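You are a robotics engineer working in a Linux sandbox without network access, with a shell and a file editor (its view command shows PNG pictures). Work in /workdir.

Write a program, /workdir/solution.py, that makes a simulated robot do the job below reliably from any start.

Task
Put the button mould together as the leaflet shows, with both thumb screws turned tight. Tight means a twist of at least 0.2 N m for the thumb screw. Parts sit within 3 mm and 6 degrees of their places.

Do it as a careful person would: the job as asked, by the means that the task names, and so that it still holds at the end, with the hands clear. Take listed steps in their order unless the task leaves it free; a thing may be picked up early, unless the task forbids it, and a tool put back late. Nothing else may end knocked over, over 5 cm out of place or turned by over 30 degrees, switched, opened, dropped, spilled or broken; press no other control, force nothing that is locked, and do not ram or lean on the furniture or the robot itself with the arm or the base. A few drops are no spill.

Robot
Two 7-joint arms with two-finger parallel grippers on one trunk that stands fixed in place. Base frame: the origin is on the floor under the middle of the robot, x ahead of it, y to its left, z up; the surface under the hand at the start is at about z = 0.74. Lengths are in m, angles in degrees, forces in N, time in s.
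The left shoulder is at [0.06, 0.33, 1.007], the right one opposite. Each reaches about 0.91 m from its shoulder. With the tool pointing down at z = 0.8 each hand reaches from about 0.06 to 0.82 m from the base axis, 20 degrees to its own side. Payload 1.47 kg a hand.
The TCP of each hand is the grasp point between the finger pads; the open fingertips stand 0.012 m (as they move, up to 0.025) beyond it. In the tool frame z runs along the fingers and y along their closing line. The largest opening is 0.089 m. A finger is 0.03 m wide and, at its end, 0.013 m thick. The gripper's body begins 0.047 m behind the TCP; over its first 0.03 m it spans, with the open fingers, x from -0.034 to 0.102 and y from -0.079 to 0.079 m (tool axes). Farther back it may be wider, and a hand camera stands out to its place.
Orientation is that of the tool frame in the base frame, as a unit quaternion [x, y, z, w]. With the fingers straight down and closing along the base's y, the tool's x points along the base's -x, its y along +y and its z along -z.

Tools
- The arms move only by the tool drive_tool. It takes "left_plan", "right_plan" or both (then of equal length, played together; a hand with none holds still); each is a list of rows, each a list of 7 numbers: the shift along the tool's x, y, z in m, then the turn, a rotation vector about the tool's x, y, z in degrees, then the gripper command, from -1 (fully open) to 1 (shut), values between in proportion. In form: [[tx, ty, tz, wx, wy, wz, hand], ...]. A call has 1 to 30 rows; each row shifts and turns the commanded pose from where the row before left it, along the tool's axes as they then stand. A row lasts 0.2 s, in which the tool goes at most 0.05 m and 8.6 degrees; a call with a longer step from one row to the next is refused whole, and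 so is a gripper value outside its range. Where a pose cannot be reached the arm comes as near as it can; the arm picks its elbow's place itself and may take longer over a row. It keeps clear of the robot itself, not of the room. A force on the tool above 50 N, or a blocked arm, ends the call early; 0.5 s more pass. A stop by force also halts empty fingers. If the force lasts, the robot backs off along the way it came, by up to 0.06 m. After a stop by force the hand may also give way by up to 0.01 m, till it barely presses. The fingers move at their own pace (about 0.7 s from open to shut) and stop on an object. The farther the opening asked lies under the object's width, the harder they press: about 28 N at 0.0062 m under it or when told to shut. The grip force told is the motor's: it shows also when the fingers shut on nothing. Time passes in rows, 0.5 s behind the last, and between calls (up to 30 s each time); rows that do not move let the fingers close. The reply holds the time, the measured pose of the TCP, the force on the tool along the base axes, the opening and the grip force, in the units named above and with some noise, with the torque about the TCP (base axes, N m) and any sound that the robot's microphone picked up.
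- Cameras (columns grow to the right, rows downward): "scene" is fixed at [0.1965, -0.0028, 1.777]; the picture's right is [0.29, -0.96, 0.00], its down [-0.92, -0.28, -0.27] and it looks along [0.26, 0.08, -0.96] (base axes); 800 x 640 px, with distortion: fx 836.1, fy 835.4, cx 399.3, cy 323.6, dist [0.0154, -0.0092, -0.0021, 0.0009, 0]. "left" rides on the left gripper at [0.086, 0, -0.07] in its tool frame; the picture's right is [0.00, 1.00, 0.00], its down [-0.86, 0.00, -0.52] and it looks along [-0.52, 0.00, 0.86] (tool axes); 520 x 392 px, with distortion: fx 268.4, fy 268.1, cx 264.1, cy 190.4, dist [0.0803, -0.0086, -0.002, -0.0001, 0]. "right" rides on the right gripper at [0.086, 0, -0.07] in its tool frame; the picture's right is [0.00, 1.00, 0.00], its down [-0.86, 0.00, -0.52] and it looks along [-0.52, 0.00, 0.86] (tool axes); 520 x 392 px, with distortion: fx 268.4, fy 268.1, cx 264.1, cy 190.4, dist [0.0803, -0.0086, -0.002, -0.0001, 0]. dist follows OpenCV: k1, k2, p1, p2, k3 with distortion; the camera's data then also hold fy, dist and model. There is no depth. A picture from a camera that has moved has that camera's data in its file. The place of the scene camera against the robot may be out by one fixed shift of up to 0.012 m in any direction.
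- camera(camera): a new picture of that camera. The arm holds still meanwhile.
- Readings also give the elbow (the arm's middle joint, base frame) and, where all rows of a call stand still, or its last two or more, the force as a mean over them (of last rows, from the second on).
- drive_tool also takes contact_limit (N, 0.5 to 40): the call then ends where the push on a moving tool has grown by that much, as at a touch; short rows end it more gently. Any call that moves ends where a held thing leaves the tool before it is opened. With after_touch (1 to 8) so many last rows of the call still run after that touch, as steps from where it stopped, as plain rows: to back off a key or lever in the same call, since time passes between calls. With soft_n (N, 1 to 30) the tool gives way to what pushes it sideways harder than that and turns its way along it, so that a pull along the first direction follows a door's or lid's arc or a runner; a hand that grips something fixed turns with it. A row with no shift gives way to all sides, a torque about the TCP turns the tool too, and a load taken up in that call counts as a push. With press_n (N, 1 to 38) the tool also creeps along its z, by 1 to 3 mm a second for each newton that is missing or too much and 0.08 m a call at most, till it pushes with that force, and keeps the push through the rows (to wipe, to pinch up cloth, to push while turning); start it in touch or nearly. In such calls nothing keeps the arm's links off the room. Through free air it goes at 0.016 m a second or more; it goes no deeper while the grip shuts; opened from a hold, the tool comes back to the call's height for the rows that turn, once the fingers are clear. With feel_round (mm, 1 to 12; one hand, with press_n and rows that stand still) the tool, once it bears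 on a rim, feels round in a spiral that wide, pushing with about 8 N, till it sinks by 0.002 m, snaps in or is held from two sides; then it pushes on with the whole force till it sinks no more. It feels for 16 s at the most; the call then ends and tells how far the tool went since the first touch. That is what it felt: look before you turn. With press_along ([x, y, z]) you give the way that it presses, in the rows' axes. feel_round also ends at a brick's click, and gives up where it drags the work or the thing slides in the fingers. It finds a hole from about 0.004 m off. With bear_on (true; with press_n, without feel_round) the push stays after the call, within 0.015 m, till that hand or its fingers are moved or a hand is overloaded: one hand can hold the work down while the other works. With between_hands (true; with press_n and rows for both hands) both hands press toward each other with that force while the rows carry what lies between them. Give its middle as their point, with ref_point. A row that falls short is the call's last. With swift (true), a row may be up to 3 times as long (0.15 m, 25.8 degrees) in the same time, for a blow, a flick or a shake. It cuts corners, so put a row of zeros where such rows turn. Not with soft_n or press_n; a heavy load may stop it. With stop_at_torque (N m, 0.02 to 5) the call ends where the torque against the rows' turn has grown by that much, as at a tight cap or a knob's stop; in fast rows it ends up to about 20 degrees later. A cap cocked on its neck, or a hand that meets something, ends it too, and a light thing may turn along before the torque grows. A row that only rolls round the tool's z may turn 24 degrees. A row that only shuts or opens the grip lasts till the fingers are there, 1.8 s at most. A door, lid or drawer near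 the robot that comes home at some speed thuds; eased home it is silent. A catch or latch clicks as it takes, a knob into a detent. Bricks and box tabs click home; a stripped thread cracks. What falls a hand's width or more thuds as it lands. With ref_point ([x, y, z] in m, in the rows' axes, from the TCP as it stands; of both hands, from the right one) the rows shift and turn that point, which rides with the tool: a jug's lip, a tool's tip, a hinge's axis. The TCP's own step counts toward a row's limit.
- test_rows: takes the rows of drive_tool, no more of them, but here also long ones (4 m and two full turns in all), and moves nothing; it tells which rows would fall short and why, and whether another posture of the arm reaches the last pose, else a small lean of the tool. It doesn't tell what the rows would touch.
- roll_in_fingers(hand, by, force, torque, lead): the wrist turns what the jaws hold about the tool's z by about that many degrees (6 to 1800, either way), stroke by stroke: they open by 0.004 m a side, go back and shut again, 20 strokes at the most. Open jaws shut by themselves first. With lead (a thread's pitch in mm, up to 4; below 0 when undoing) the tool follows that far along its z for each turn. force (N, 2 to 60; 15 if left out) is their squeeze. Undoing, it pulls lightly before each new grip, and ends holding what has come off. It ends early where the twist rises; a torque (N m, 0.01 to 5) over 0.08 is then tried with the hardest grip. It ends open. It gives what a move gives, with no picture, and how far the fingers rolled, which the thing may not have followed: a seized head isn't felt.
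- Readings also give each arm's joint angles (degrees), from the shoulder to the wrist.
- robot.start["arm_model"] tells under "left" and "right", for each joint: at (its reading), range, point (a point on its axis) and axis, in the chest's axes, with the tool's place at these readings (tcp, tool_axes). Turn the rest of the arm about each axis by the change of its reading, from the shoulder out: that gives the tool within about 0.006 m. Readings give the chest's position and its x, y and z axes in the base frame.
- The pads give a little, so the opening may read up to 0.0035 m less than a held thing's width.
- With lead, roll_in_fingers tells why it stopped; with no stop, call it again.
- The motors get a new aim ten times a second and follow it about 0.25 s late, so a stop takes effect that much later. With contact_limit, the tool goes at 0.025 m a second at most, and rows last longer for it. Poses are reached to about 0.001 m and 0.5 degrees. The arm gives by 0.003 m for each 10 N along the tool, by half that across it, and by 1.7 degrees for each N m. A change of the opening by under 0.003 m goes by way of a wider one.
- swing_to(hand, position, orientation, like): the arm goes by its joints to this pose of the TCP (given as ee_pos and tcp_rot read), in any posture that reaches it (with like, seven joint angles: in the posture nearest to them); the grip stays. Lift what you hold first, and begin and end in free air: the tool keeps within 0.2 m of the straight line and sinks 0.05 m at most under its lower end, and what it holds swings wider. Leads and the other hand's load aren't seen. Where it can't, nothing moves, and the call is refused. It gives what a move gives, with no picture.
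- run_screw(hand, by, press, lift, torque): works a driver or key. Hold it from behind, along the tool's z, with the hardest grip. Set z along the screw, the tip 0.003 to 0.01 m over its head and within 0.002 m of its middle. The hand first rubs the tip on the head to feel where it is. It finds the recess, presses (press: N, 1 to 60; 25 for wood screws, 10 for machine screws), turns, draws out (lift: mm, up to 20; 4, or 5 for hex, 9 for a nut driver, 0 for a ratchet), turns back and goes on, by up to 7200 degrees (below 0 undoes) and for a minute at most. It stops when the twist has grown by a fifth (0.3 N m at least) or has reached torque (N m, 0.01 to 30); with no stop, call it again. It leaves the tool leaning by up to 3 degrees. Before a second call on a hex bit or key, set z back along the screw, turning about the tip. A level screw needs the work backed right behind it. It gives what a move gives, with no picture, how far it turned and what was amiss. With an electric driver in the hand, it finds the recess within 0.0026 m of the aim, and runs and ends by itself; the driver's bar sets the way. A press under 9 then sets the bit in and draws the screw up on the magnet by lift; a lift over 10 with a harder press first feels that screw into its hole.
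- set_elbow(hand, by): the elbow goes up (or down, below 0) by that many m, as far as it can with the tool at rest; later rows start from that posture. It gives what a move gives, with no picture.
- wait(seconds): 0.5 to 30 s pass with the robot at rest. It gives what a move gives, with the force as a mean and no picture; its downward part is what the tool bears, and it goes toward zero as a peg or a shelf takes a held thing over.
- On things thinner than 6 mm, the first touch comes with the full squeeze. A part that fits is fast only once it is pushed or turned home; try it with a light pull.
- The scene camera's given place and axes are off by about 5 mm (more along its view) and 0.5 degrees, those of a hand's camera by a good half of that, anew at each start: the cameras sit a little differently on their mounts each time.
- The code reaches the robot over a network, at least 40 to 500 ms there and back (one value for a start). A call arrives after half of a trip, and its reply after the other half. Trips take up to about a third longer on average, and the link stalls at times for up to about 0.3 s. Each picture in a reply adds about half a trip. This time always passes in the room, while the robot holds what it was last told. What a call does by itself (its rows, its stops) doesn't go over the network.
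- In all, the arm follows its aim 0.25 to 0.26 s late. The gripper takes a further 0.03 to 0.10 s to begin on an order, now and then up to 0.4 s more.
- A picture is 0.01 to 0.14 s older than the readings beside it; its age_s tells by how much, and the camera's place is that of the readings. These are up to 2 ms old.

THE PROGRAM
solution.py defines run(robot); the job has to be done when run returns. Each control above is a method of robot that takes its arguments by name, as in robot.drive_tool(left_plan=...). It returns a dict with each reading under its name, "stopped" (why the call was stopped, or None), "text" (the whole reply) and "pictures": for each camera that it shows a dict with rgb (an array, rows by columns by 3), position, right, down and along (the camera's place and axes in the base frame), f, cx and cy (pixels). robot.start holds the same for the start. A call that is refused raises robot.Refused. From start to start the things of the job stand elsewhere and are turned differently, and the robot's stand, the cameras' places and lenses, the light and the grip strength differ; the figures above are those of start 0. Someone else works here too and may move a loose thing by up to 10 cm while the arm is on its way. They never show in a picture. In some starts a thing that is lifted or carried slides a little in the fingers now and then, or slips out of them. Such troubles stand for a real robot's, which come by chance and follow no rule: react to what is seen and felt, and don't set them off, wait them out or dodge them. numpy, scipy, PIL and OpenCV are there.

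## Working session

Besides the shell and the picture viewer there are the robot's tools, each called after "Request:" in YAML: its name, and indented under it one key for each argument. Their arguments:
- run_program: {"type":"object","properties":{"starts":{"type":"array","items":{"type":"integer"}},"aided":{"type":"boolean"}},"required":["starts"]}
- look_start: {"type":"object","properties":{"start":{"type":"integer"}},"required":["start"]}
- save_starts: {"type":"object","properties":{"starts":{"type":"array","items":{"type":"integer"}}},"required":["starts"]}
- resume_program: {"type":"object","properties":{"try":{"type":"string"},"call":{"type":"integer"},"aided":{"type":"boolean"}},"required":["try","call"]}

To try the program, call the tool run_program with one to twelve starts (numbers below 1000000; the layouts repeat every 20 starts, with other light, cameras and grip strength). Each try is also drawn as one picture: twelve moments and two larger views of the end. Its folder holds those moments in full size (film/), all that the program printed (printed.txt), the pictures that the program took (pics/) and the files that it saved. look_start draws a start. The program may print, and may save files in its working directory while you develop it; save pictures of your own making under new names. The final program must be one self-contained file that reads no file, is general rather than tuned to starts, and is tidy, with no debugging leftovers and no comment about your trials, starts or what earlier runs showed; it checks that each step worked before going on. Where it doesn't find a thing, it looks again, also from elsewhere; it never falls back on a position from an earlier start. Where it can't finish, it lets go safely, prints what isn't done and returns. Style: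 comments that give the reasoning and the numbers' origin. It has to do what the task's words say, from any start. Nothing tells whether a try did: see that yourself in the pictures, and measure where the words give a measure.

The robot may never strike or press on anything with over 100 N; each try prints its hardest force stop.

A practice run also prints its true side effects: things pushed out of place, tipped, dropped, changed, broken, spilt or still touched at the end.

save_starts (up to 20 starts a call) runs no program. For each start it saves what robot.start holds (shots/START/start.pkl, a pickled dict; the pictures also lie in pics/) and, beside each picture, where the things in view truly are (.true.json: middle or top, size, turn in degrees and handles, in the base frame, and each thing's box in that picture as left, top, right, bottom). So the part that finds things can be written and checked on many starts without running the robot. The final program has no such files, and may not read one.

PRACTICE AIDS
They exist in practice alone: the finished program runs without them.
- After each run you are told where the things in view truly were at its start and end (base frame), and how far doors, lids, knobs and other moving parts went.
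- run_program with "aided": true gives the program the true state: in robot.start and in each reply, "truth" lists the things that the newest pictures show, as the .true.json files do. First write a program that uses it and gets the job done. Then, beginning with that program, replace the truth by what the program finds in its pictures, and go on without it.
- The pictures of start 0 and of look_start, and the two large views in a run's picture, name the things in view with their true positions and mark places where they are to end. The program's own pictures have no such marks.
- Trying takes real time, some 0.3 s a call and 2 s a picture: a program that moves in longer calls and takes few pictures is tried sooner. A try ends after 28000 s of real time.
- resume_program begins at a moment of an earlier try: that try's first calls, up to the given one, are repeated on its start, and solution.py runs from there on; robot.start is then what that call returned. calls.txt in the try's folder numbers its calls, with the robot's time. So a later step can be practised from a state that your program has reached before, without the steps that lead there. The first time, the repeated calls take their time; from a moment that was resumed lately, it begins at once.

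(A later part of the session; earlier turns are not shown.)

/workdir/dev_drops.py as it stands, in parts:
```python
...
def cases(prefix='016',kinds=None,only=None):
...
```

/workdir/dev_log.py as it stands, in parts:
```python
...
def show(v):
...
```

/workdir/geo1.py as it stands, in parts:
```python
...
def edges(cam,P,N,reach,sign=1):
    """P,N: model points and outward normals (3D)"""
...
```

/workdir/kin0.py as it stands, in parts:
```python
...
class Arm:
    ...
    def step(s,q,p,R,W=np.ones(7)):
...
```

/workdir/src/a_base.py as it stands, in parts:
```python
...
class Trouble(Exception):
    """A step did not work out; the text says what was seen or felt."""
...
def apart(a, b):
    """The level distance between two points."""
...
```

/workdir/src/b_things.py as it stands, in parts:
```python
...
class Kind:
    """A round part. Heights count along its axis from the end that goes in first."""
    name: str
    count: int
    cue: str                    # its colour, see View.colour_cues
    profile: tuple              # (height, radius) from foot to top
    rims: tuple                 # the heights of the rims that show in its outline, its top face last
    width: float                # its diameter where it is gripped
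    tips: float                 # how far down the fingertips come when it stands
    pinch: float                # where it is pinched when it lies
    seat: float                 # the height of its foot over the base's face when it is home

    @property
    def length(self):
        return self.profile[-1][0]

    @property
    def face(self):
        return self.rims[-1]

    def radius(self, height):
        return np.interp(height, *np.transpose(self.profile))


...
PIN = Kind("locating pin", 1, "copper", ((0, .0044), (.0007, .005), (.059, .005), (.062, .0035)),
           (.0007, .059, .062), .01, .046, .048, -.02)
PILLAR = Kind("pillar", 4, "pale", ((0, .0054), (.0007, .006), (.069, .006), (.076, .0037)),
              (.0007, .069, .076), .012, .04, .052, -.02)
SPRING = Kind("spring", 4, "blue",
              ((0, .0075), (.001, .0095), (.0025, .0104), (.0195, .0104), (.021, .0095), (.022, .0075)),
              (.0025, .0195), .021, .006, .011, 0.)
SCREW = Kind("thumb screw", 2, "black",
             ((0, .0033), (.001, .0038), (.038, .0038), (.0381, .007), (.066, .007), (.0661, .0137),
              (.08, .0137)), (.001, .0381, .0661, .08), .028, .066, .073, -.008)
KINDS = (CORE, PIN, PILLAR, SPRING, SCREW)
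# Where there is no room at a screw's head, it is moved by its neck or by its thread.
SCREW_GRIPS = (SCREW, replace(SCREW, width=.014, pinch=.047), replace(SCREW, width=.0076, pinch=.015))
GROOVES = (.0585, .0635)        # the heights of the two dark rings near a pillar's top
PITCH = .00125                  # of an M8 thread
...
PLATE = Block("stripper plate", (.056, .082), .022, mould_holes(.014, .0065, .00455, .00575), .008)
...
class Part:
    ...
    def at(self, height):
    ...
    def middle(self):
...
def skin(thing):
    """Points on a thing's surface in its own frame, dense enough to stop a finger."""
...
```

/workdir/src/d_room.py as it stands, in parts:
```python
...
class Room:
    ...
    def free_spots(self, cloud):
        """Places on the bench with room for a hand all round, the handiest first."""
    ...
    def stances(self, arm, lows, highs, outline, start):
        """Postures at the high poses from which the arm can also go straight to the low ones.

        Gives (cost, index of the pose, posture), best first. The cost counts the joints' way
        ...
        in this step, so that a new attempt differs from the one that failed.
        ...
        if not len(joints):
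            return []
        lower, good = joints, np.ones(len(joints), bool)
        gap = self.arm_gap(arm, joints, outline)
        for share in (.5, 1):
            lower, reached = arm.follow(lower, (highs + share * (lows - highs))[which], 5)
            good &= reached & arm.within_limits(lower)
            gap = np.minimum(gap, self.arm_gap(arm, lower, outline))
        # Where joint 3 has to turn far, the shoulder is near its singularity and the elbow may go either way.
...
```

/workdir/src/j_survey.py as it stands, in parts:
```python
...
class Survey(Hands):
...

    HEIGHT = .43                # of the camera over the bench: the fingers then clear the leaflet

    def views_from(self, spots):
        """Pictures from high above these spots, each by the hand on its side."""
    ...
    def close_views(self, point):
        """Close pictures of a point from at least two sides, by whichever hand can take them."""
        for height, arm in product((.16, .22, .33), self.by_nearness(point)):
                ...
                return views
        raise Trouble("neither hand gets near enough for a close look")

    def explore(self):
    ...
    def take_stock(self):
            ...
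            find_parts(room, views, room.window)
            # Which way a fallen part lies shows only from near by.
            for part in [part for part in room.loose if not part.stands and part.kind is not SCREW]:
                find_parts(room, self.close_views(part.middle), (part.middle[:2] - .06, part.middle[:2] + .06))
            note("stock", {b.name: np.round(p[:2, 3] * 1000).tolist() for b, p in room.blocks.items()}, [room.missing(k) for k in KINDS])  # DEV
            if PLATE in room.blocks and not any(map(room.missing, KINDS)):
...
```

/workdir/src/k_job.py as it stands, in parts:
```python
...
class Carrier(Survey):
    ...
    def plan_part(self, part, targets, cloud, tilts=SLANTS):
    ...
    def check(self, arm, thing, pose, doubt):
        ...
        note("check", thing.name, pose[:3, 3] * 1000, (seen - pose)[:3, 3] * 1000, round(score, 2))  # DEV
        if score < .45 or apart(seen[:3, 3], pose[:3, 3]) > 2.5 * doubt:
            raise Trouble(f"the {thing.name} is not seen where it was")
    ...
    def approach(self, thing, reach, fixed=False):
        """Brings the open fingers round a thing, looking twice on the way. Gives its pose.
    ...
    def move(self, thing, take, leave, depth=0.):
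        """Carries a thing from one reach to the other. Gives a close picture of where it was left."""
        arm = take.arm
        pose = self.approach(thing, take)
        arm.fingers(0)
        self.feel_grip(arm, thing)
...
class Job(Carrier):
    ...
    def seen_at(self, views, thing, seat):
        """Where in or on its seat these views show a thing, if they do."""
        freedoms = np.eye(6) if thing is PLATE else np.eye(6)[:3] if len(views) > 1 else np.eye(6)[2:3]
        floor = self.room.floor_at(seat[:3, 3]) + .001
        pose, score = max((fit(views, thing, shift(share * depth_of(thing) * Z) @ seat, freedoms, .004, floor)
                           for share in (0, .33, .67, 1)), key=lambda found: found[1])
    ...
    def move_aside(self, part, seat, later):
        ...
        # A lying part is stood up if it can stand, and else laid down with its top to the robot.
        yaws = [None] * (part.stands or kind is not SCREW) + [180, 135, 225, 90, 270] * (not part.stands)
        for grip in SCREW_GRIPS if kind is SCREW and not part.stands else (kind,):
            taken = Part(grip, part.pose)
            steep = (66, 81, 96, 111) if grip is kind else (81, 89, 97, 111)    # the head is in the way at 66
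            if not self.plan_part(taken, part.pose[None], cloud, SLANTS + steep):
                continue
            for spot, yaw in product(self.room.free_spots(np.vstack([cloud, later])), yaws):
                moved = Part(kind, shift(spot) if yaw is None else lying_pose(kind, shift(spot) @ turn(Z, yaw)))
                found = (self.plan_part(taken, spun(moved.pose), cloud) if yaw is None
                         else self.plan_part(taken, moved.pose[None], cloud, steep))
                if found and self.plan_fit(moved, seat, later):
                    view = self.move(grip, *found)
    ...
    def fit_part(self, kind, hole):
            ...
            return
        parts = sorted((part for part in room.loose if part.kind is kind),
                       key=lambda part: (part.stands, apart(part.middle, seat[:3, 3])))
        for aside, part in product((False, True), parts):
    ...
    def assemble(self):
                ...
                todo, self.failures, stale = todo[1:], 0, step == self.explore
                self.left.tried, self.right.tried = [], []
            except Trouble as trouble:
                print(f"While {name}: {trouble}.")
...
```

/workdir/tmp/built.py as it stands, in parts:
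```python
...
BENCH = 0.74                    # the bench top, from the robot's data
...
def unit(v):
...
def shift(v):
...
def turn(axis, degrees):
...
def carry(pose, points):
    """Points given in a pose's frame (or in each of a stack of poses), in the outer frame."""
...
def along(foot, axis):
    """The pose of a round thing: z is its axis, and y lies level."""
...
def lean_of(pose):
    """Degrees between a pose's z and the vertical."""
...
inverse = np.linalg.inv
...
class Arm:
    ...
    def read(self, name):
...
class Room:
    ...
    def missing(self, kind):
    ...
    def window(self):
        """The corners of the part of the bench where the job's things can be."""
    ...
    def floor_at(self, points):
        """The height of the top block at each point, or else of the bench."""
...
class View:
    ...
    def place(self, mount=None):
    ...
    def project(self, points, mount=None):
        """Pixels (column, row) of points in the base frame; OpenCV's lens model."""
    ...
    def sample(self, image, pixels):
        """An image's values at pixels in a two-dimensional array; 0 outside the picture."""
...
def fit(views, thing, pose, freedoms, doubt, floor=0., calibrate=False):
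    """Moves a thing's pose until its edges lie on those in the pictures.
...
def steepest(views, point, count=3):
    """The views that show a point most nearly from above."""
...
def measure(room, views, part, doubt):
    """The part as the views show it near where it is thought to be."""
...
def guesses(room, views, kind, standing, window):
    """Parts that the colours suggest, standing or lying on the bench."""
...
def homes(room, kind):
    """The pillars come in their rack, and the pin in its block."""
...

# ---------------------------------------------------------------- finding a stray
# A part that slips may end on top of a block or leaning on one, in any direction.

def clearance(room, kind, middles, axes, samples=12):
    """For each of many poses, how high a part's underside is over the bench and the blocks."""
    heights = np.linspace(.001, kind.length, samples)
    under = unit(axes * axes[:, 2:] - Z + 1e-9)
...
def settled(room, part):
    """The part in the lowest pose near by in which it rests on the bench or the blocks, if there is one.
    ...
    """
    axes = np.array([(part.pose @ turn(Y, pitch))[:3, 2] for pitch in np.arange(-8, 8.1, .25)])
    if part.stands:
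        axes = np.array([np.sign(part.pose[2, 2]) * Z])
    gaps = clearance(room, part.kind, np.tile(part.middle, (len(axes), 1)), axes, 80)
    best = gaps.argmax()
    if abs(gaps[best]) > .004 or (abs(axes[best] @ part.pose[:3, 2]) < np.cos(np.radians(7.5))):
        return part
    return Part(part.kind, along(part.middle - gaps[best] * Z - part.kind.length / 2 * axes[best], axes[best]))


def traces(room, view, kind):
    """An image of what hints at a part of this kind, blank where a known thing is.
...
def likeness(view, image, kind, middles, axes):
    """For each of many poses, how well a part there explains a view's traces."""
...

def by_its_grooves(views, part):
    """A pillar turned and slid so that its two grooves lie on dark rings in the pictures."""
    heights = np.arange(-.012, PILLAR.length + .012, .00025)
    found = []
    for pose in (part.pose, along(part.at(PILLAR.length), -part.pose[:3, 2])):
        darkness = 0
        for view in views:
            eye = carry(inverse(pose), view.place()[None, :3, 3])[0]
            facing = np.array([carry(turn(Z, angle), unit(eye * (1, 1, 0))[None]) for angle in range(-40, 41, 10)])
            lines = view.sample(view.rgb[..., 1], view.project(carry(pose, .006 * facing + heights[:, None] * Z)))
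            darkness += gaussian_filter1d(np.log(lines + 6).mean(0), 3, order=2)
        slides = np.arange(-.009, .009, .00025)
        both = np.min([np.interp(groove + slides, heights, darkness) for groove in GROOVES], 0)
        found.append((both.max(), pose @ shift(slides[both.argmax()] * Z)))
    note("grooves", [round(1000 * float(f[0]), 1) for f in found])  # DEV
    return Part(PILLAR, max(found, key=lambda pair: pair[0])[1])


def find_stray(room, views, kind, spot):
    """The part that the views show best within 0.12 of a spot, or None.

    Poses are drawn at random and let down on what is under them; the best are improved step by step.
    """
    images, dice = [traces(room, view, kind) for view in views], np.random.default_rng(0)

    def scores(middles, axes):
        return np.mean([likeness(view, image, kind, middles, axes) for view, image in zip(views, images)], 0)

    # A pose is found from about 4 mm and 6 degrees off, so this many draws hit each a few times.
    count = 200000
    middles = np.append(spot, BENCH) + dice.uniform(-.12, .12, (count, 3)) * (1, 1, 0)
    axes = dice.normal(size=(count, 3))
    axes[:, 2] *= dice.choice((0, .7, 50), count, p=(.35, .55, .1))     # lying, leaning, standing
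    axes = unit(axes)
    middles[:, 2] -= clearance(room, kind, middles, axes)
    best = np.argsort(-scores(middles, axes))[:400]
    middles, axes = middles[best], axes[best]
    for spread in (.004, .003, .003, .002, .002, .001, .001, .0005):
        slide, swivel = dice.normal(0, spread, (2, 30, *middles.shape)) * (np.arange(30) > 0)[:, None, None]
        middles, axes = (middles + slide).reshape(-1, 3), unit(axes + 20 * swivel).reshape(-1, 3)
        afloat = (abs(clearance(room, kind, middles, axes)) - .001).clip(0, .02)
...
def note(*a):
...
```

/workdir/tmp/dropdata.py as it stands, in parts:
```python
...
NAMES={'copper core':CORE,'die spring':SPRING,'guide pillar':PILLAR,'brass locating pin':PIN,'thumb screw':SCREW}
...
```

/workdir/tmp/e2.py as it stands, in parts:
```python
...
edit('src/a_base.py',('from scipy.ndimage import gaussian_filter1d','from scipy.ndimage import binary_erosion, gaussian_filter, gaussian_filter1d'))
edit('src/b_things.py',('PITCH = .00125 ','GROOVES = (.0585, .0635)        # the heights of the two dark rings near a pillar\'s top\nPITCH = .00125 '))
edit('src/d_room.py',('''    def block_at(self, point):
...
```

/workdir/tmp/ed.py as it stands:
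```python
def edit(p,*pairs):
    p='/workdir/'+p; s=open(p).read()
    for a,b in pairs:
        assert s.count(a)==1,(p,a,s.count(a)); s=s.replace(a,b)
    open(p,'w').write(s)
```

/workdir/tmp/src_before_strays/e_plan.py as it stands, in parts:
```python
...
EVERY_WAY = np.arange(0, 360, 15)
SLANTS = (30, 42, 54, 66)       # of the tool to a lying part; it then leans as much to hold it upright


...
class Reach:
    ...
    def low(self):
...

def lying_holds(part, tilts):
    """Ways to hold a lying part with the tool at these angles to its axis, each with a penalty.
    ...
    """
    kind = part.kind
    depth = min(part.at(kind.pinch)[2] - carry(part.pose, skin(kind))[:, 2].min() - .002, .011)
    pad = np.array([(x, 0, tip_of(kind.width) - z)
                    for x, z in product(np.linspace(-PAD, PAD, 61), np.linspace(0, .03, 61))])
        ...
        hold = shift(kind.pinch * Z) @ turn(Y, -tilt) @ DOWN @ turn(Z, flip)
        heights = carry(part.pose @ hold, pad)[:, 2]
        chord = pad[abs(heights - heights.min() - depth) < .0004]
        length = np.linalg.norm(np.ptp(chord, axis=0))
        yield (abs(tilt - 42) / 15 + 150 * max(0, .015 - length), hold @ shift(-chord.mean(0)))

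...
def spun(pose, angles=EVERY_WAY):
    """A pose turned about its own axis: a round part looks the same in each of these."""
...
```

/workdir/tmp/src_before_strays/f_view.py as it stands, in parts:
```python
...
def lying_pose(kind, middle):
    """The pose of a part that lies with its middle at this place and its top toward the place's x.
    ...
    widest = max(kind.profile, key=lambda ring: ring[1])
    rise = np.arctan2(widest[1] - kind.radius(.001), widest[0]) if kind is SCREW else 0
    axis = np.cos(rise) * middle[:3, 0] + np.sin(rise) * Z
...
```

```bash
cd /workdir && (time python3 tmp/t44.py tmp/f0.pkl 0 2 3 4 5 7 > tmp/o0.txt 2>&1) 2>&1 | grep real & (cd /workdir && time python3 tmp/t44.py tmp/f1.pkl 8 10 13 15 16 18 > tmp/o1.txt 2>&1) 2>&1 | grep real; wait; cat /workdir/tmp/o0.txt /workdir/tmp/o1.txt
```

```text
real	4m41.136s
real	7m16.946s
0.4 lar 90: [0.47+0.75 d0* 90/90 [28.5, -0.7]] [no 0.32+0.33 d40* 20/90 [-0.8, -0.6]]
0.5 lar 0: [0.41+0.83 d0* 1/0 [11.1, -0.9]] [0.43+0.72 d1 90/90 [27.7, -0.2]] [no 0.28+0.33 d67* 173/0 [-0.7, 1.1]]
3.1 lar 0: [0.42+0.87 d0* 0/0 [-0.7, 10.9]] [no 0.28+0.3 d61 40/0 [4.3, 0.7]]
3.4 lar 90: [0.69+0.78 d0* 90/90 [33.4, -0.5]] [no 0.33+0.31 d79 47/0 [-0.1, 1.5]]
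4.3 lar 0: [0.33+0.85 d1* 0/0 [6.7, 1.0]] [no 0.3+0.28 d83* 131/0 [0.7, -0.7]]
4.4 lar 90: [0.63+0.74 d1* 90/90 [45.0, -0.6]] [no 0.29+0.37 d50 37/0 [-0.1, 2.7]]
4.6 lar 113: [0.57+0.84 d1* 113/113 [44.0, -0.7]] [0.39+0.58 d29 50/90 [-0.2, -0.4]] [no 0.31+0.46 d18 49/0 [0.5, 0.1]]
5.0 ore 90: [0.83+0.88 d1* 90/90 ] [no 0.41+0.15 d105* 160/90 ]
5.1 pin 14: [0.82+0.88 d0* 14/14 ] [0.46+0.48 d64* 175/14 ] [0.48+0.45 d68* 175/14 ] [0.45+0.58 d26* 152/14 ] [no 0.47+0.43 d37* 159/14 ]
5.3 lar 0: [no 0.29+0.51 d3* 7/0 [-0.5, 1.2]]
5.6 ing 0: [0.96+0.82 d1 102/90 ] [0.8+0.94 d1* 1/0 ] [no 0.24+0.41 d6 33/0 ]
7.0 ore 90: [0.9+0.79 d1* 91/90 ] [no 0.45+0.34 d59 152/0 ]
7.5 lar 0: [0.35+0.63 d0* 2/0 [3.3, -0.4]] [no 0.34+0.29 d55 135/0 [-1.0, -0.3]]
10.1 lar 90: [0.68+0.45 d3* 90/90 [10.2, -0.7]] [no 0.33+0.26 d51 180/0 [-0.7, 0.5]]
10.3 lar 65: [0.57+0.68 d1* 66/65 [-0.5, 21.5]] [no 0.34+0.46 d53 151/90 [-0.6, -0.3]]
10.4 lar 90: [0.7+0.63 d3* 90/90 [0.9, 14.6]] [0.57+0.65 d1 67/66 [-0.2, 22.7]] [0.52+0.41 d34 115/90 [-0.4, -0.4]] [no 0.37+0.32 d54* 30/90 [-0.6, -0.4]]
13.1 lar 90: [0.66+0.51 d1* 90/90 [-0.6, 16.6]] [no 0.32+0.32 d44* 149/90 [0.2, 2.1]]
13.2 lar 90: [0.7+0.62 d1* 91/90 [11.0, -0.7]] [0.58+0.64 d1 90/90 [-0.8, 20.7]] [no 0.36+0.36 d52 136/0 [-0.3, 0.7]]
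13.3 lar 0: [0.57+0.56 d0 90/90 [-0.7, 18.0]] [0.61+0.37 d1 100/90 [7.0, -0.3]] [0.36+0.63 d1* 2/0 [2.9, -0.4]] [no 0.3+0.4 d28 27/90 [-0.8, -0.7]]
13.6 ing 0: [0.98+0.91 d2* 178/0 ] [0.06+0.92 d1* 178/0 ] [0.03+0.93 d1* 2/0 ] [no 0.04+0.51 d2* 143/0 ]
15.2 pin 139: [0.85+0.89 d1* 139/139 ] [no 0.47+0.44 d45* 151/139 ]
15.3 lar 90: [0.84+0.69 d1* 90/90 [22.6, -0.6]] [no 0.29+0.33 d42 132/0 [0.3, 1.7]]
15.4 lar 90: [0.8+0.54 d0 90/90 [26.0, -0.5]] [0.61+0.52 d1* 90/90 [-0.1, 27.5]] [no 0.31+0.35 d84* 141/90 [-0.3, 0.1]]
15.6 lar 0: [0.68+0.51 d1 90/90 [7.7, -0.3]] [0.51+0.48 d3 90/90 [14.7, -0.3]] [no 0.32+0.44 d7* 20/0 [0.0, 1.0]]
16.0 pin 124: [0.89+0.83 d1* 125/124 ] [0.47+0.49 d69* 37/124 ] [0.48+0.46 d77* 177/124 ] [0.46+0.47 d32* 27/124 ] [no 0.46+0.38 d24* 156/124 ]
16.1 lar 113: [0.61+0.75 d0* 112/113 [15.5, -0.2]] [no 0.37+0.33 d23* 163/113 [-0.6, 1.4]]
16.2 lar 0: [0.38+0.74 d1* 1/0 [15.7, -0.6]] [0.49+0.59 d2 113/113 [5.6, 2.9]] [no 0.29+0.32 d47* 30/0 [-0.5, 1.1]]
18.2 lar 90: [0.61+0.54 d2* 90/90 [-0.3, 26.0]] [no 0.31+0.34 d39* 28/90 [6.2, 6.0]]
18.4 lar 0: [0.6+0.72 d0 90/90 [-0.5, 29.7]] [no 0.36+0.37 d56 135/0 [-0.9, 0.1]]
8.0 pin 90: [0.99+0.92 d1* 90/90 ] [0.48+0.6 d68* 150/90 ] [no 0.43+0.46 d125* 45/90 ]
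8.1 lar 90: [0.62+0.66 d3* 90/90 [0.4, 42.4]] [no 0.26+0.34 d66* 153/90 [1.0, -0.1]]
8.2 lar 90: [0.7+0.57 d3* 90/90 [45.9, 0.6]] [0.38+0.65 d4 90/90 [1.0, 18.3]] [no 0.29+0.34 d58 41/0 [8.3, 4.3]]
8.3 lar 114: [0.62+0.63 d0 90/90 [36.9, -0.1]] [0.61+0.65 d1* 114/114 [35.5, 0.1]] [no 0.31+0.34 d24* 159/114 [2.3, 0.4]]
8.4 lar 116: [0.57+0.83 d1* 116/116 [42.5, -0.3]] [0.5+0.84 d5 90/90 [21.4, 0.9]] [0.6+0.7 d1 113/114 [30.1, -0.7]] [no 0.29+0.32 d42 29/114 [-0.1, 0.5]]
```

```bash
cd /workdir && python3 - <<'EOF'
import re
s=open('src/h_stray.py').read()
head,rest=s.split("\n\n# ---------------------------------------------------------------- finding a stray\n")
body,tail=rest.split("def by_its_grooves(views, part):")
new_tail='''def by_its_grooves(views, part):
    """A pillar turned and slid so that its two grooves lie on dark rings in the pictures, if they do."""
    heights, slides = np.arange(-.012, PILLAR.length + .012, .00025), np.arange(-.009, .009, .00025)
    found = []
    for pose in (part.pose, part.reversed):
        darkness = 0
        for view in views:
            toward = unit(carry(inverse(pose), view.place()[None, :3, 3]) * (1, 1, 0))
            facing = np.array([carry(turn(Z, angle), toward) for angle in range(-40, 41, 10)])
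            pixels = view.project(carry(pose, PILLAR.width / 2 * facing + heights[:, None] * Z))
            darkness += gaussian_filter1d(np.log(view.sample(view.rgb[..., 1], pixels) + 6).mean(0), 3, order=2)
        both = np.min([np.interp(groove + slides, heights, darkness) for groove in GROOVES], 0)
        found.append((both.max(), pose @ shift(slides[both.argmax()] * Z)))
    depth, pose = max(found, key=lambda pair: pair[0])
    note("grooves", [round(1000 * float(f[0]), 1) for f in found])  # DEV
    return Part(PILLAR, pose) if depth > .004 else None     # grooves give 0.005 to 0.045


def upright_poses(room, kind, spot, scores):
    """Middles and axes of a part standing on the bench or a block, at every mm round a spot."""
    ticks = np.arange(-STRAY, STRAY, .001)
    middles = np.append(spot, 0) + np.stack(np.meshgrid(ticks, ticks, [0]), -1).reshape(-1, 3)
    middles[:, 2] = room.floor_at(middles) + kind.length / 2
    axes = np.tile(Z, (len(middles), 1))
    return middles, axes, scores(middles, axes)


def tilted_poses(room, kind, spot, scores):
    """Poses drawn at random and let down on what is under them; the best are improved step by step."""
    # A pose is found from about 4 mm and 6 degrees off, so this many draws hit each a few times.
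    count, dice = 200000, np.random.default_rng(0)
    middles = np.append(spot, BENCH) + dice.uniform(-STRAY, STRAY, (count, 3)) * (1, 1, 0)
    axes = dice.normal(size=(count, 3))
    axes[:, 2] *= dice.choice((0, .7, 3), count, p=(.35, .55, .1))      # lying, leaning, steep
    axes = unit(axes)
    middles[:, 2] -= clearance(room, kind, middles, axes)
    best = np.argsort(-scores(middles, axes))[:400]
    middles, axes = middles[best], axes[best]
    for spread in (.004, .003, .003, .002, .002, .001, .001, .0005):
        slide, swivel = dice.normal(0, spread, (2, 30, *middles.shape)) * (np.arange(30) > 0)[:, None, None]
        middles, axes = (middles + slide).reshape(-1, 3), unit(axes + 20 * swivel).reshape(-1, 3)
        afloat = (abs(clearance(room, kind, middles, axes)) - .001).clip(0, .02)
        worth = (scores(middles, axes) - 10 * afloat).reshape(30, -1)
        best = worth.argmax(0) * len(best) + np.arange(len(best))
        middles, axes, worth = middles[best], axes[best], worth.max(0)
    return middles, axes, worth


def strays(room, views, kind, spot):
    """The parts of a kind that close views show round a spot, in whatever pose."""
    images = [traces(room, view, kind) for view in views]

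    def scores(middles, axes):
        return np.mean([likeness(view, image, kind, middles, axes) for view, image in zip(views, images)], 0)

    for poses in (upright_poses, tilted_poses):
        middles, axes, worth = poses(room, kind, spot, scores)
        for _ in range(5):
            best = worth.argmax()
            # A coloured part's likeness is 0.8 or more, and that of the base's brass nipples 0.5.
            if worth[best] < (.2 if kind is PILLAR else .65):
                break
            axis = axes[best] * (1 if axes[best, 2] > 0 else -1)
            part = Part(kind, along(middles[best] - kind.length / 2 * axis, axis))
            note("stray", kind.name, poses.__name__, round(float(worth[best]), 2), np.round(part.middle * 1000).tolist(), round(lean_of(part.pose)))  # DEV
            if poses is upright_poses:
                part = measure(room, views, part, .002)
            elif kind is not PILLAR:
                fits = [fit(views, kind, pose, np.eye(6), .004, BENCH) for pose in (part.pose, part.reversed)]
                part = settled(room, Part(kind, *max(fits, key=lambda found: found[1])))
            elif part := by_its_grooves(views, settled(room, part)):
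                part = measure(room, views, settled(room, part), .002)
            note("  ->", part and round(float(part.score), 2))  # DEV
            # A pillar's edges are faint, so its likeness counts too; by chance both add up to 0.8.
            if part and part.score > (.88 - worth[best] if kind is PILLAR else .6):
                yield part
            worth[(np.linalg.norm(middles - middles[best], axis=1) < .012) & (abs(axes @ axis) > .95)] = -9


def overlap(a, b):
    along_a, along_b = (np.linspace(part.at(.004), part.at(part.kind.length - .004), 12) for part in (a, b))
    return np.linalg.norm(along_a[:, None] - along_b, axis=2).min() < .008


def find_parts(room, views, window, close=False):
    """Replaces what is known of the loose parts in a window by what the views show.

    True parts show 0.7 or more of their edges and chance fits up to 0.5; a pale pillar in its pale
    rack shows 0.5 or more, and its empty hole up to 0.35.
    """
    def inside(part):
        return (window[0] < part.middle[:2]).all() and (part.middle[:2] < window[1]).all()

    def admit(parts):
        for part in sorted(parts, key=lambda part: -part.score):
            if room.missing(part.kind) and not any(overlap(part, other) for other in room.loose + room.fitted):
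                room.loose.append(part)

    room.loose = [part for part in room.loose if not inside(part)]
    for kind in KINDS:
        # A spring looks much the same standing or lying, so both are weighed at once. A slim part
        # often leans on something, which only the search for strays allows for.
        ways = {SPRING: [(True, False)], SCREW: [(False,)]}.get(kind, [(), (True,), (False,)])
        for stances in ways[:1] if close and kind in (PIN, PILLAR) else ways:
            if room.missing(kind):
                parts = [part for standing in stances for part in guesses(room, views, kind, standing, window)]
                parts = [measure(room, above, part, .004) for part in (parts if stances else homes(room, kind))
                         if inside(part) and (above := steepest(views, part.middle))]
                note(kind.name, stances, [(np.round(p.middle[:2] * 1000).tolist(), round(float(p.score), 2)) for p in parts])  # DEV
                admit(part for part in parts if part.score > (.6 if stances else .42))
        if close and room.missing(kind):
            admit(strays(room, views, kind, np.mean(window, 0)))
'''
body=body.replace("# A part that slips may end on top of a block or leaning on one, in any direction.\n","# A part that slips may end on top of a block or leaning on one, in any direction.\n\nSTRAY = .12                     # how far round a spot close views show the bench well\n\n")
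body=body.replace('''    axes = np.array([(part.pose @ turn(Y, pitch))[:3, 2] for pitch in np.arange(-8, 8.1, .25)])
    if part.stands:
        axes = np.array([np.sign(part.pose[2, 2]) * Z])
''','''    axes = np.array([(part.pose @ turn(Y, pitch))[:3, 2] for pitch in np.arange(-12, 12.1, .25)])
''').replace('''    if abs(gaps[best]) > .004 or (abs(axes[best] @ part.pose[:3, 2]) < np.cos(np.radians(7.5))):
        return part
    return Part(part.kind, along(part.middle - gaps[best] * Z - part.kind.length / 2 * axes[best], axes[best]))
''','''    if abs(gaps[best]) > .004 or best in (0, len(axes) - 1):
        return part
    foot = part.middle - gaps[best] * Z - part.kind.length / 2 * axes[best]
    return replace(part, pose=along(foot, axes[best]))
''')
open('src/h_stray.py','w').write("\n\n# ---------------------------------------------------------------- finding a stray\n"+body+new_tail)
import sys; sys.path.insert(0,'tmp')
from ed import edit
edit('src/b_things.py',('''    @property
    def stands(self):''','''    @property
    def reversed(self):
        """Its pose if it lay the other way round."""
        return along(self.at(self.kind.length), -self.pose[:3, 2])

    @property
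    def stands(self):'''))
EOF
cat > tmp/t45.py <<'EOF'
import sys; sys.path.insert(0,'/workdir')
from dev_drops import *
import built, time
N=[]; built.note=lambda *a: N.append(a)
out=[]
for c in cases(only=sys.argv[2:]):
    if len(c.views)<4: continue
    T=[o for v in c.views for o in v.truth or [] if NAMES.get(o['name']) is c.kind]
    tilts=[o['tilt'] for o in T]; T=np.array([o['centre'] for o in T])
    V=c.views[1:]; spot=c.centre[:2]+(.01,-.01); N.clear(); t=time.time()
    c.room.loose=[p for p in c.room.loose if p.stands or p.kind is SCREW]
    before=list(c.room.loose); n0=c.room.missing(c.kind)
    find_parts(c.room,V,(spot-.06,spot+.06),True)
    line=f'{c.name} {c.kind.name[-3:]} {c.tilt} {time.time()-t:.0f}s miss {[c.room.missing(k) for k in KINDS]}:'
    got=False
    for p in c.room.loose:
        if p in before or p.kind is not c.kind: continue
        d=np.linalg.norm(T-p.middle,axis=1); k=d.argmin(); me=np.linalg.norm(T[k]-c.centre)<.003
        line+=f" [{p.score:.2f} d{d[k]*1000:.0f}{'*' if me else ''} {lean_of(p.pose):.0f}/{tilts[k]}]"
        if me and d[k]<.008: got=True; out.append((c.name,p.pose))
    print(line,'' if got else 'MISSED', [[s for _,s in n[2]] for n in N if n[0]==c.kind.name and n[1]==() and n[2]],flush=True)
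    if not got: print('    ',[n for n in N if n[0] in('stray','  ->','grooves')])
pickle.dump(out,open(sys.argv[1],'wb'))
EOF
(python3 tmp/t45.py tmp/f0.pkl 0 2 3 4 5 7 10 > tmp/o0.txt 2>&1) & (python3 tmp/t45.py tmp/f1.pkl 8 13 15 16 18 > tmp/o1.txt 2>&1); wait; cat tmp/o0.txt tmp/o1.txt
```

```text
0.1 pin 0 8s miss [1, 0, 0, 0, 0]: [0.91 d1* 0/0]  [[0.91]]
0.2 lar 0 7s miss [1, 0, 0, 0, 0]: [0.84 d0* 0/0] [0.69 d0 0/0]  [[0.84, 0.69]]
0.3 lar 0 8s miss [1, 0, 0, 0, 0]: [0.87 d0 0/0] [0.83 d1* 0/0] [0.71 d1 0/0]  [[0.87, 0.83, 0.71]]
0.4 lar 90 16s miss [1, 0, 0, 0, 0]: [0.83 d1 0/0] [0.81 d0 0/0] [0.74 d0* 90/90]  [[0.83, 0.81, 0.2]]
0.5 lar 0 16s miss [1, 0, 1, 0, 0]: [0.87 d0* 0/0]  [[0.3, 0.24]]
10.0 pin 0 0s miss [0, 0, 0, 0, 0]: [0.90 d0* 0/0]  [[0.9]]
10.1 lar 90 9s miss [0, 0, 0, 0, 0]: [0.46 d3* 90/90]  []
10.2 lar 0 6s miss [0, 0, 1, 0, 0]: [0.80 d0* 0/0] [0.73 d0 0/0]  [[0.21, 0.8, 0.73]]
10.3 lar 65 7s miss [0, 0, 1, 0, 0]: [0.81 d0 0/0] [0.74 d1 0/0] [0.51 d2* 66/65]  [[0.81, 0.21, 0.74]]
10.4 lar 90 8s miss [0, 0, 2, 0, 0]: [0.86 d0 0/0] [0.63 d2* 90/90]  [[0.86, 0.26, 0.14]]
2.2 pin 0 15s miss [0, 0, 0, 0, 0]: [0.85 d0* 0/0]  [[0.85]]
2.3 lar 0 8s miss [1, 0, 0, 0, 0]: [0.73 d0* 0/0] [0.62 d1 0/0]  [[0.73, 0.62]]
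2.4 lar 0 8s miss [1, 0, 0, 0, 0]: [0.78 d0* 0/0] [0.78 d0 0/0] [0.64 d0 0/0]  [[0.78, 0.78, 0.64]]
2.5 lar 0 8s miss [1, 0, 0, 0, 0]: [0.85 d1 0/0] [0.84 d0* 0/0] [0.70 d0 0/0]  [[0.85, 0.84, 0.7]]
2.6 lar 0 7s miss [1, 0, 0, 0, 0]: [0.87 d1 0/0] [0.77 d1* 0/0]  [[0.87, 0.77]]
3.0 pin 0 0s miss [0, 0, 0, 0, 0]: [0.86 d1* 0/0]  [[0.86]]
3.1 lar 0 7s miss [0, 0, 0, 0, 0]: [0.88 d0* 0/0]  [[0.16]]
3.4 lar 90 9s miss [0, 0, 2, 0, 0]: [0.77 d1* 90/90]  [[0.14, 0.17]]
4.2 pin 0 6s miss [2, 0, 0, 0, 0]: [0.92 d0* 0/0]  [[0.92]]
4.3 lar 0 13s miss [2, 0, 0, 0, 0]: [0.84 d1* 0/0]  [[0.25]]
4.4 lar 90 14s miss [2, 0, 0, 0, 0]: [0.69 d1 0/0] [0.74 d1 0/0] [0.74 d1* 90/90]  [[0.15, 0.23, 0.69]]
4.5 lar 0 14s miss [2, 0, 0, 0, 0]: [0.87 d0* 0/0] [0.82 d0 0/0] [0.64 d1 90/90]  [[0.21, 0.87, 0.82]]
4.6 lar 113 20s miss [2, 0, 1, 0, 0]: [0.83 d1* 114/113]  [[0.24]]
5.0 ore 90 10s miss [0, 0, 0, 0, 0]: [0.87 d1* 90/90]  []
5.1 pin 14 13s miss [1, 0, 0, 0, 0]: [0.88 d0* 14/14]  [[0.3]]
5.2 lar 0 14s miss [0, 0, 0, 0, 0]: [0.86 d0* 0/0] [0.71 d0 0/0]  [[0.86, 0.71]]
5.3 lar 0 15s miss [0, 0, 0, 0, 0]: [0.82 d1 0/0] [0.71 d0* 0/0]  [[0.82, 0.27]]
5.4 lar 0 6s miss [1, 0, 0, 0, 0]: [0.88 d0* 0/0] [0.75 d0 0/0]  [[0.18, 0.88, 0.75]]
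5.5 lar 0 5s miss [1, 0, 0, 0, 0]: [0.92 d0 0/0] [0.83 d1* 0/0]  [[0.92, 0.83]]
5.6 ing 0 24s miss [0, 0, 0, 0, 0]: [0.95 d0* 0/0] [0.83 d1 74/90]  []
7.0 ore 90 12s miss [0, 0, 0, 0, 0]: [0.78 d1* 90/90]  []
7.3 pin 0 15s miss [2, 0, 0, 0, 0]: [0.82 d1* 0/0]  [[0.82]]
7.4 lar 0 16s miss [1, 0, 0, 0, 0]: [0.77 d1* 0/0] [0.76 d0 0/0]  [[0.77, 0.76]]
7.5 lar 0 17s miss [1, 0, 0, 0, 0]: [0.76 d0 0/0] [0.71 d0* 0/0]  [[0.76, 0.1]]
7.6 lar 0 17s miss [1, 0, 0, 0, 0]: [0.79 d0* 0/0] [0.79 d1 0/0] [0.70 d0 0/0]  [[0.17, 0.79, 0.79]]
7.9 ing 0 20s miss [1, 0, 1, 0, 0]: [0.97 d0* 0/0]  []
13.0 pin 0 1s miss [0, 0, 0, 0, 0]: [0.85 d0* 0/0]  [[0.85]]
13.1 lar 90 9s miss [0, 0, 0, 0, 0]: [0.53 d2 0/3] [0.50 d1* 90/90]  [[0.12, 0.53]]
13.2 lar 90 27s miss [0, 0, 0, 0, 0]: [0.65 d0 0/0] [0.51 d1* 95/90] [0.47 d1 90/90]  [[0.2, 0.18, 0.65]]
13.3 lar 0 10s miss [0, 0, 1, 0, 0]: [0.71 d0* 0/0] [0.58 d0 90/90]  [[0.22, 0.22]]
13.4 lar 0 10s miss [0, 0, 1, 0, 0]: [0.74 d0* 0/0] [0.72 d0 0/0] [0.56 d4 90/90]  [[0.37, 0.74]]
13.6 ing 0 11s miss [0, 0, 0, 0, 0]: [0.89 d1* 0/0]  []
15.2 pin 139 17s miss [1, 0, 0, 0, 0]: [0.91 d1* 138/139]  [[0.16]]
15.3 lar 90 25s miss [1, 1, 0, 0, 0]: [0.73 d2 0/3] [0.69 d1* 90/90]  [[0.73]]
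15.4 lar 90 23s miss [1, 1, 0, 0, 0]: [0.83 d0 0/0] [0.64 d1 0/3] [0.55 d0 90/90] [0.52 d1* 90/90]  [[0.26, 0.64, 0.83]]
15.5 lar 0 22s miss [1, 1, 1, 0, 0]: [0.79 d0 0/0] [0.78 d1* 0/0] [0.55 d1 90/90]  [[0.17, 0.78, 0.79]]
15.6 lar 0 21s miss [1, 1, 0, 0, 0]: [0.85 d1 0/0] [0.80 d0* 0/0] [0.51 d1 90/90] [0.47 d3 90/90]  [[0.85, 0.28]]
16.0 pin 124 9s miss [0, 0, 0, 0, 0]: [0.82 d2* 123/124]  [[0.19]]
16.1 lar 113 19s miss [0, 1, 0, 0, 0]: [0.77 d0 0/0] [0.74 d0* 113/113]  [[0.14, 0.77]]
16.2 lar 0 14s miss [0, 1, 1, 0, 0]: [0.76 d1* 0/0]  [[0.18, 0.18]]
16.3 lar 0 13s miss [0, 1, 0, 0, 0]: [0.74 d1 0/0] [0.69 d1* 0/0] [0.56 d2 112/113]  [[0.24, 0.69, 0.74]]
16.4 lar 0 11s miss [0, 1, 1, 0, 0]: [0.78 d0* 0/0] [0.75 d1 0/0]  [[0.75, 0.78]]
18.1 pin 0 2s miss [0, 0, 0, 0, 0]: [0.89 d1* 0/0]  [[0.89]]
18.2 lar 90 6s miss [0, 0, 0, 0, 0]: [0.77 d1 0/0] [0.54 d2* 90/90]  [[0.13, 0.77]]
18.3 lar 0 7s miss [0, 0, 0, 0, 0]: [0.80 d1* 0/0] [0.69 d1 0/0] [0.47 d1 90/90]  [[0.2, 0.8, 0.69]]
18.4 lar 0 8s miss [0, 0, 0, 0, 0]: [0.66 d0 0/0] [0.82 d1* 0/0] [0.51 d8 103/90]  [[0.21, 0.66]]
18.5 lar 0 6s miss [0, 0, 1, 0, 0]: [0.83 d1* 0/0]  [[0.24, 0.83]]
8.0 pin 90 10s miss [0, 0, 0, 0, 0]: [0.93 d0* 90/90]  [[0.34]]
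8.1 lar 90 13s miss [0, 1, 0, 0, 0]: [0.58 d2* 90/90]  []
8.2 lar 90 14s miss [0, 1, 1, 0, 0]: [0.84 d0 0/0] [0.52 d7* 71/90]  [[0.17, 0.12, 0.84]]
8.3 lar 114 15s miss [0, 1, 1, 0, 0]: [0.83 d0 0/0] [0.65 d1* 113/114] [0.59 d2 90/90]  [[0.2, 0.22, 0.83]]
8.4 lar 116 15s miss [0, 1, 1, 0, 0]: [0.84 d1* 116/116] [0.83 d5 90/90] [0.68 d1 114/114]  [[0.3]]
```

```bash
cd /workdir && python3 - <<'EOF'
import sys; sys.path.insert(0,'tmp')
from ed import edit
edit('src/h_stray.py',
('np.arange(-12, 12.1, .25)','np.arange(-20, 20.1, .25)'),
('''            # A pillar's edges are faint, so its likeness counts too; by chance both add up to 0.8.
            if part and part.score > (.88 - worth[best] if kind is PILLAR else .6):
                yield part
''','''            # Likeness and edges count together. For a pillar both are faint; chance gives up to 0.8.
            if part and worth[best] + part.score > (.88 if kind is PILLAR else 1.3):
                yield replace(part, score=worth[best] + part.score)
'''))
edit('src/b_things.py',
('''# Where there is no room at a screw's head, it is moved by its neck or by its thread.
SCREW_GRIPS = (SCREW, replace(SCREW, width=.014, pinch=.047), replace(SCREW, width=.0076, pinch=.015))
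''','''# Where there is no room at its usual pinch, a lying part is first moved by another place.
SPARE_GRIPS = {PIN: (replace(PIN, pinch=.018),), PILLAR: (replace(PILLAR, pinch=.022),),
               SCREW: (replace(SCREW, width=.014, pinch=.047), replace(SCREW, width=.0076, pinch=.015))}
'''))
edit('src/f_view.py',
('''widest[0]) if kind is SCREW else 0''','''widest[0]) if kind.name == SCREW.name else 0'''))
edit('src/e_plan.py',
('''SLANTS = (30, 42, 54, 66)       # of the tool to a lying part; it then leans as much to hold it upright
''','''# Angles of the tool to a lying part's axis, the best first. To hold the part upright, it leans as much.
SLANTS = (42, 30, 54, 66)
CROSSWISE = (90, 81, 99, 111, 126, 141)     # these serve only to lay it down elsewhere
'''),
('''def lying_holds(part, tilts):''','''def lying_holds(kind, tilts):'''),
('''    kind = part.kind
    depth = min(part.at(kind.pinch)[2] - carry(part.pose, skin(kind))[:, 2].min() - .002, .011)
''','''    flat = Part(kind, lying_pose(kind, np.eye(4)))
    depth = min(flat.at(kind.pinch)[2] - BENCH - .002, .011)
'''),
('carry(part.pose @ hold, pad)','carry(flat.pose @ hold, pad)'),
('abs(tilt - 42) / 15','abs(tilt - tilts[0]) / 15'))
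edit('src/j_survey.py',
('''    HEIGHT = .43                # of the camera over the bench: the fingers then clear the leaflet
''','''    HEIGHT = .43                # of the camera over the bench: the fingers then clear the leaflet
    taken_at = ()               # where the hand has last reached for a part in this step, if it has
'''),
('''        """Close pictures of a point from at least two sides, by whichever hand can take them."""''',
 '''        """Close pictures of a point from at least two sides, if either hand can take them."""'''),
('''        raise Trouble("neither hand gets near enough for a close look")
''','''        return []

    def look_closely(self, spot):
        """Takes stock round a spot from near by."""
        if views := self.close_views(spot):
            find_parts(self.room, views, (spot[:2] - .06, spot[:2] + .06), close=True)
'''),
('''            # Which way a fallen part lies shows only from near by.
            for part in [part for part in room.loose if not part.stands and part.kind is not SCREW]:
                find_parts(room, self.close_views(part.middle), (part.middle[:2] - .06, part.middle[:2] + .06))
''','''            # Which way a fallen part lies shows only from near by. Most fall where they were taken.
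            spots = [part.middle for part in room.loose if not part.stands and part.kind is not SCREW]
            spots += [spot for spot in self.taken_at if all(apart(spot, other) > .03 for other in spots)]
            for spot in spots:
                self.look_closely(spot)
'''))
edit('src/k_job.py',
('lying_holds(part, tilts)','lying_holds(part.kind, tilts)'),
('''        if score < .45 or apart(''','''        # A lying pillar mirrors what it lies on, and may show little more than a third of its edges.
        if score < (.45 if lean_of(pose) < 25 else .3) or apart('''),
('''        arm = take.arm
        pose = self.approach(thing, take)
''','''        arm, self.taken_at = take.arm, () if thing is PLATE else (take.low[:3, 3],)
        pose = self.approach(thing, take)
'''),
('''        """Where in or on its seat these views show a thing, if they do."""
''','''        """Where in or on its seat these views show a thing, if they do."""
        if not views:
            raise Trouble("neither hand gets near enough for a close look at the mould")
'''),
('''        for grip in SCREW_GRIPS if kind is SCREW and not part.stands else (kind,):
            taken = Part(grip, part.pose)
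            steep = (66, 81, 96, 111) if grip is kind else (81, 89, 97, 111)    # the head is in the way at 66
            if not self.plan_part(taken, part.pose[None], cloud, SLANTS + steep):
                continue
            for spot, yaw in product(self.room.free_spots(np.vstack([cloud, later])), yaws):
                moved = Part(kind, shift(spot) if yaw is None else lying_pose(kind, shift(spot) @ turn(Z, yaw)))
                found = (self.plan_part(taken, spun(moved.pose), cloud) if yaw is None
                         else self.plan_part(taken, moved.pose[None], cloud, steep))
''','''        spots = self.room.free_spots(np.vstack([cloud, later]))
        for grip, yaws in ways:
            taken, tilts = Part(grip, part.pose), CROSSWISE if yaws else SLANTS
            if not self.plan_part(taken, part.pose[None], cloud, tilts):
                continue
            for spot, yaw in product(spots, yaws or [0]):
                moved = Part(kind, lying_pose(kind, shift(spot) @ turn(Z, yaw)) if yaws else shift(spot))
                found = self.plan_part(taken, moved.pose[None] if yaws else spun(moved.pose), cloud, tilts)
'''),
('''        yaws = [None] * (part.stands or kind is not SCREW) + [180, 135, 225, 90, 270] * (not part.stands)
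''','''        ways = [] if kind is SCREW and not part.stands else [(kind, ())]
        if not part.stands:
            ways += [(grip, (180, 135, 225, 90, 270)) for grip in (kind, *SPARE_GRIPS.get(kind, ()))]
'''),
('''            return
        parts = sorted(''','''            return
        for pose in list(room.blocks.values()):                 # or onto a block
            if room.missing(kind):
                self.look_closely(pose[:3, 3])
        parts = sorted('''),
('''                self.left.tried, self.right.tried = [], []
''','''                self.left.tried, self.right.tried, self.taken_at = [], [], ()
'''))
EOF
cat tmp/plan_all.py tmp/inject.py tmp/pick1.py; sed -n 1,80p tmp/dropdata.py
```

```text
"""Runs the whole job on the kinematic stand-in with true places instead of pictures."""
import sys; sys.path.insert(0,'/workdir')
from dev_world import *
import built as B, fake, time
def layout(job,s):
    T=truth(s); room=job.room
    pil=sorted([o for o in T if o['name']=='guide pillar'],key=lambda o:o['centre'][1])
    pl=next(o for o in T if o['name']=='stripper plate'); pin=next(o for o in T if 'pin' in o['name'])
    bx,by=BASES[s%20]
    room.front,room.wall,room.neighbour=bx-.14,by+.492,by-.51
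    room.leaflet=shift((bx+.255,by+.02,BENCH))
    room.blocks={BASE:shift((bx,by,.78)),PLATE:shift((*pl['centre'][:2],.762))@turn(Z,pl['yaw']+90),STAND:shift((*pin['centre'][:2],.78))@turn(Z,pin['yaw']-90),
      RACK:shift((*np.mean([o['centre'][:2] for o in pil],0),.758))@turn(Z,pil[0]['yaw']-90)@shift((.028,0,0))}
    room.rest=carry(room.blocks[PLATE],REST)
    for o in T:
        k=NAMES.get(o['name'])
        if k: room.loose.append(Part(k,lying_pose(k,shift(o['centre'])@turn(Z,o['yaw']-90)) if k is SCREW else shift((*o['centre'][:2],BENCH))))
    back=max(p.middle[0]+.05 for p in room.loose if abs(p.middle[1]-by)<.22); room.leaflet[0,3]=max(room.leaflet[0,3],back)
BASES={0:(.44,-.01),1:(.54,-.01),2:(.39,.04),3:(.39,-.01),4:(.54,-.01),5:(.34,.04),6:(.34,-.01),7:(.39,-.01),8:(.44,.09),9:(.34,.04),10:(.54,-.01),11:(.34,-.01),12:(.44,.04),13:(.44,-.01),14:(.39,-.01),15:(.54,-.01),16:(.39,-.01),17:(.34,-.01),18:(.44,-.01),19:(.44,-.01)}
class J(B.Job):
    def explore(self):
        layout(self,self.s)
        self.make_room()
    def take_stock(self): pass
    def check(self,arm,thing,pose,doubt): return pose
    def look(self,arm): return 1
    def seen_at(self,views,thing,seat): return seat
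B.Arm.holds=lambda s,t:True
B.fit=lambda views,thing,pose,*a,**k:(pose,1.)
notes=[]
_move=B.Carrier.move
def move(self,thing,take,leave,depth=0.):
    notes.append(('move',f"{thing.name.split()[-1][:3]}{thing.width*1000:.0f}{take.arm.side[0].upper()}{180-lean_of(take.low):.0f}/{180-lean_of(leave.low):.0f}:{take.cost+leave.cost:.0f}"+('' if depth else '*'),180-lean_of(take.low)>1 or take.cost+leave.cost>3 or not depth)); return _move(self,thing,take,leave,depth)
B.Carrier.move=move
B.note=lambda *a: notes.append(a)
if __name__=='__main__':
  for s in map(int,sys.argv[1:]):
    notes.clear(); t=time.time(); job=J(fake.Fake(B,s)); job.s=s
    res=job.assemble()
    print(s,res[:1] or 'ok',round(time.time()-t),' '.join(n[1] for n in notes if n[0]=='move' and n[2]),flush=True)

# ---- drop tests
import random
COUNT = {}
def inject(job, thing, take, leave, depth):
    global RNG, DROPS
    if not COUNT:
        RNG = random.Random(str(job.robot.start['left_ee_pos']) + str(job.robot.start['right_force']))
        DROPS = PICK(RNG)
        print('drops', DROPS)
    name = thing.name.split()[-1]; COUNT[name] = COUNT.get(name, 0) + 1
    if (name, COUNT[name]) not in DROPS: return
    arm, share = take.arm, DROPS[name, COUNT[name]]
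    arm.rise(min(share, 1) * (take.high[2, 3] - arm.pose[2, 3]))
    if share > 1:
        q = arm.joints + (share - 1) * (leave.joints - arm.joints)
        job.swing(arm, q, arm.forward(q[None])[0][0])
    arm.fingers(arm.opening + .005); arm.fingers(0)
    note('INJECTED', name, share)
    job.look(arm)
    raise Trouble(f'test drop of the {name}')
def PICK(r):
    first = r.choice(['core', 'pin', 'pillar', 'pillar'])
    d = {(first, 1 if first == 'pin' else r.randint(1, 4)): round(r.uniform(.4, 1), 2), ('spring', r.randint(1, 4)): round(r.uniform(.4, 1), 2)}
    d[r.choice([('plate', 1), ('screw', 2)])] = round(r.uniform(.4, 1), 2)
    return d

# ---- drop statistics
import random
class Dropped(Exception): pass
NAMES={'copper core':CORE,'die spring':SPRING,'guide pillar':PILLAR,'brass locating pin':PIN,'thumb screw':SCREW}
DROP=[False]
def inject(job, thing, take, leave, depth):
    if not DROP[0]: return
    arm=take.arm; up=take.high[2,3]-arm.pose[2,3]; R=arm.pose[:3,:3]
    way=(leave.high-take.high)[:3,3]*(1,1,0); dist=np.linalg.norm(way); way=unit(way)
    steps=[up/4*Z]*4+[min(k,dist/5)*way for k in (.01,.025,.04,.04,.04)]
    k=RNG.choice([2,3,3,4,4,5,5,6,7]); g=1-2*(arm.opening+.012)/WIDEST
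    rows=[[*map(float,s@R),0,0,0,1. if i<k-1 else g] for i,s in enumerate(steps[:max(k+2,4)])]
    r=arm.call('drive_tool',**{arm.side+'_plan':rows})
    print('drop',thing.name,k,r['stopped']); note('DROP',thing.name,k)
    arm.aim=arm.opening+.01; arm.load=NOTHING
    raise Dropped
def true_things(reply,kind): return [o for o in reply.get('truth',[]) if NAMES.get(o['name']) is kind]
def experiment(job):
    room=job.room; job.explore(); job.take_stock(); done=[]
    plan=[(CORE,h) for h in SEATS[CORE][::-1]]+[(PIN,PIN_HOLES[0])]+[(PILLAR,h) for h in PILLAR_HOLES[::-1]]+[(SPRING,h) for h in PILLAR_HOLES[:2]]
    for kind,hole in plan:
        DROP[0]=kind is not CORE or RNG.random()<.4
        parts=sorted((p for p in room.loose if p.kind is kind and p.score>0),key=lambda p:apart(p.middle,room.blocks[BASE][:3,3]))
        if not parts: continue
        part=parts[0]; seat=room.blocks[BASE]@shift((*hole,kind.seat))
        try:
            found=job.plan_fit(part,seat,room.cloud(part))
            if not found: print('no plan',kind.name); part.score=0; continue
            job.move(kind,*found,depth_of(kind)); room.loose.remove(part); room.fitted.append(Part(kind,seat)); continue
        except Dropped: room.loose.remove(part)
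        except Trouble as t: print('trouble',kind.name,t); part.score=0; job.let_go(); continue
        job.let_go(); arm=found[0].arm; arm.call('wait',seconds=3)
        n0=SPY.n; far=job.views_from([(part.middle[0]-.04,part.middle[1])])
        known=[p.middle for p in room.loose+room.fitted if p.kind is kind]
        new=[o for o in true_things(LOG[-1]['reply'],kind) if all(np.linalg.norm(np.array(o['centre'])-m)>.008 for m in known)]
        if not new: print('  not in view'); continue
        o=new[0]; c=np.array(o['centre']); y=np.radians(o['yaw']-90); t=np.radians(o['tilt'])
        axis=np.array([np.cos(y)*np.sin(t),np.sin(y)*np.sin(t),np.cos(t)])
        fallen=Part(kind,along(c-kind.length/2*axis,axis),0)
        gap=np.linalg.norm(carry(fallen.pose,skin(kind))[::7,None]-room.cloud()[None,::2],axis=2).min()
        print('  at',np.round(c*1000),'tilt',o['tilt'],'moved',round(apart(c,part.middle)*1000),'gap',round(gap*1000),'over',getattr(room.block_at(c),'name',None))
        if gap<.012 or kind is PILLAR:
            try: job.close_views(c)
            except Trouble as t: print('  ',t)
        done.append(dict(kind=kind.name,truth=o,first=n0+1,last=SPY.n,origin=part.pose,loose=[(p.kind.name,p.pose) for p in room.loose],fitted=[(p.kind.name,p.pose) for p in room.fitted],
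                         blocks={b.name:p for b,p in room.blocks.items()},lim=(room.front,room.wall,room.neighbour,room.leaflet),rest=room.rest))
        pickle.dump(done,open('drops.pkl','wb'))
        room.loose.append(fallen)
def _run(robot):
    global RNG
    RNG=random.Random(str(robot.start['left_ee_pos'])+str(robot.start['right_force']))
    experiment(Job(robot))
```

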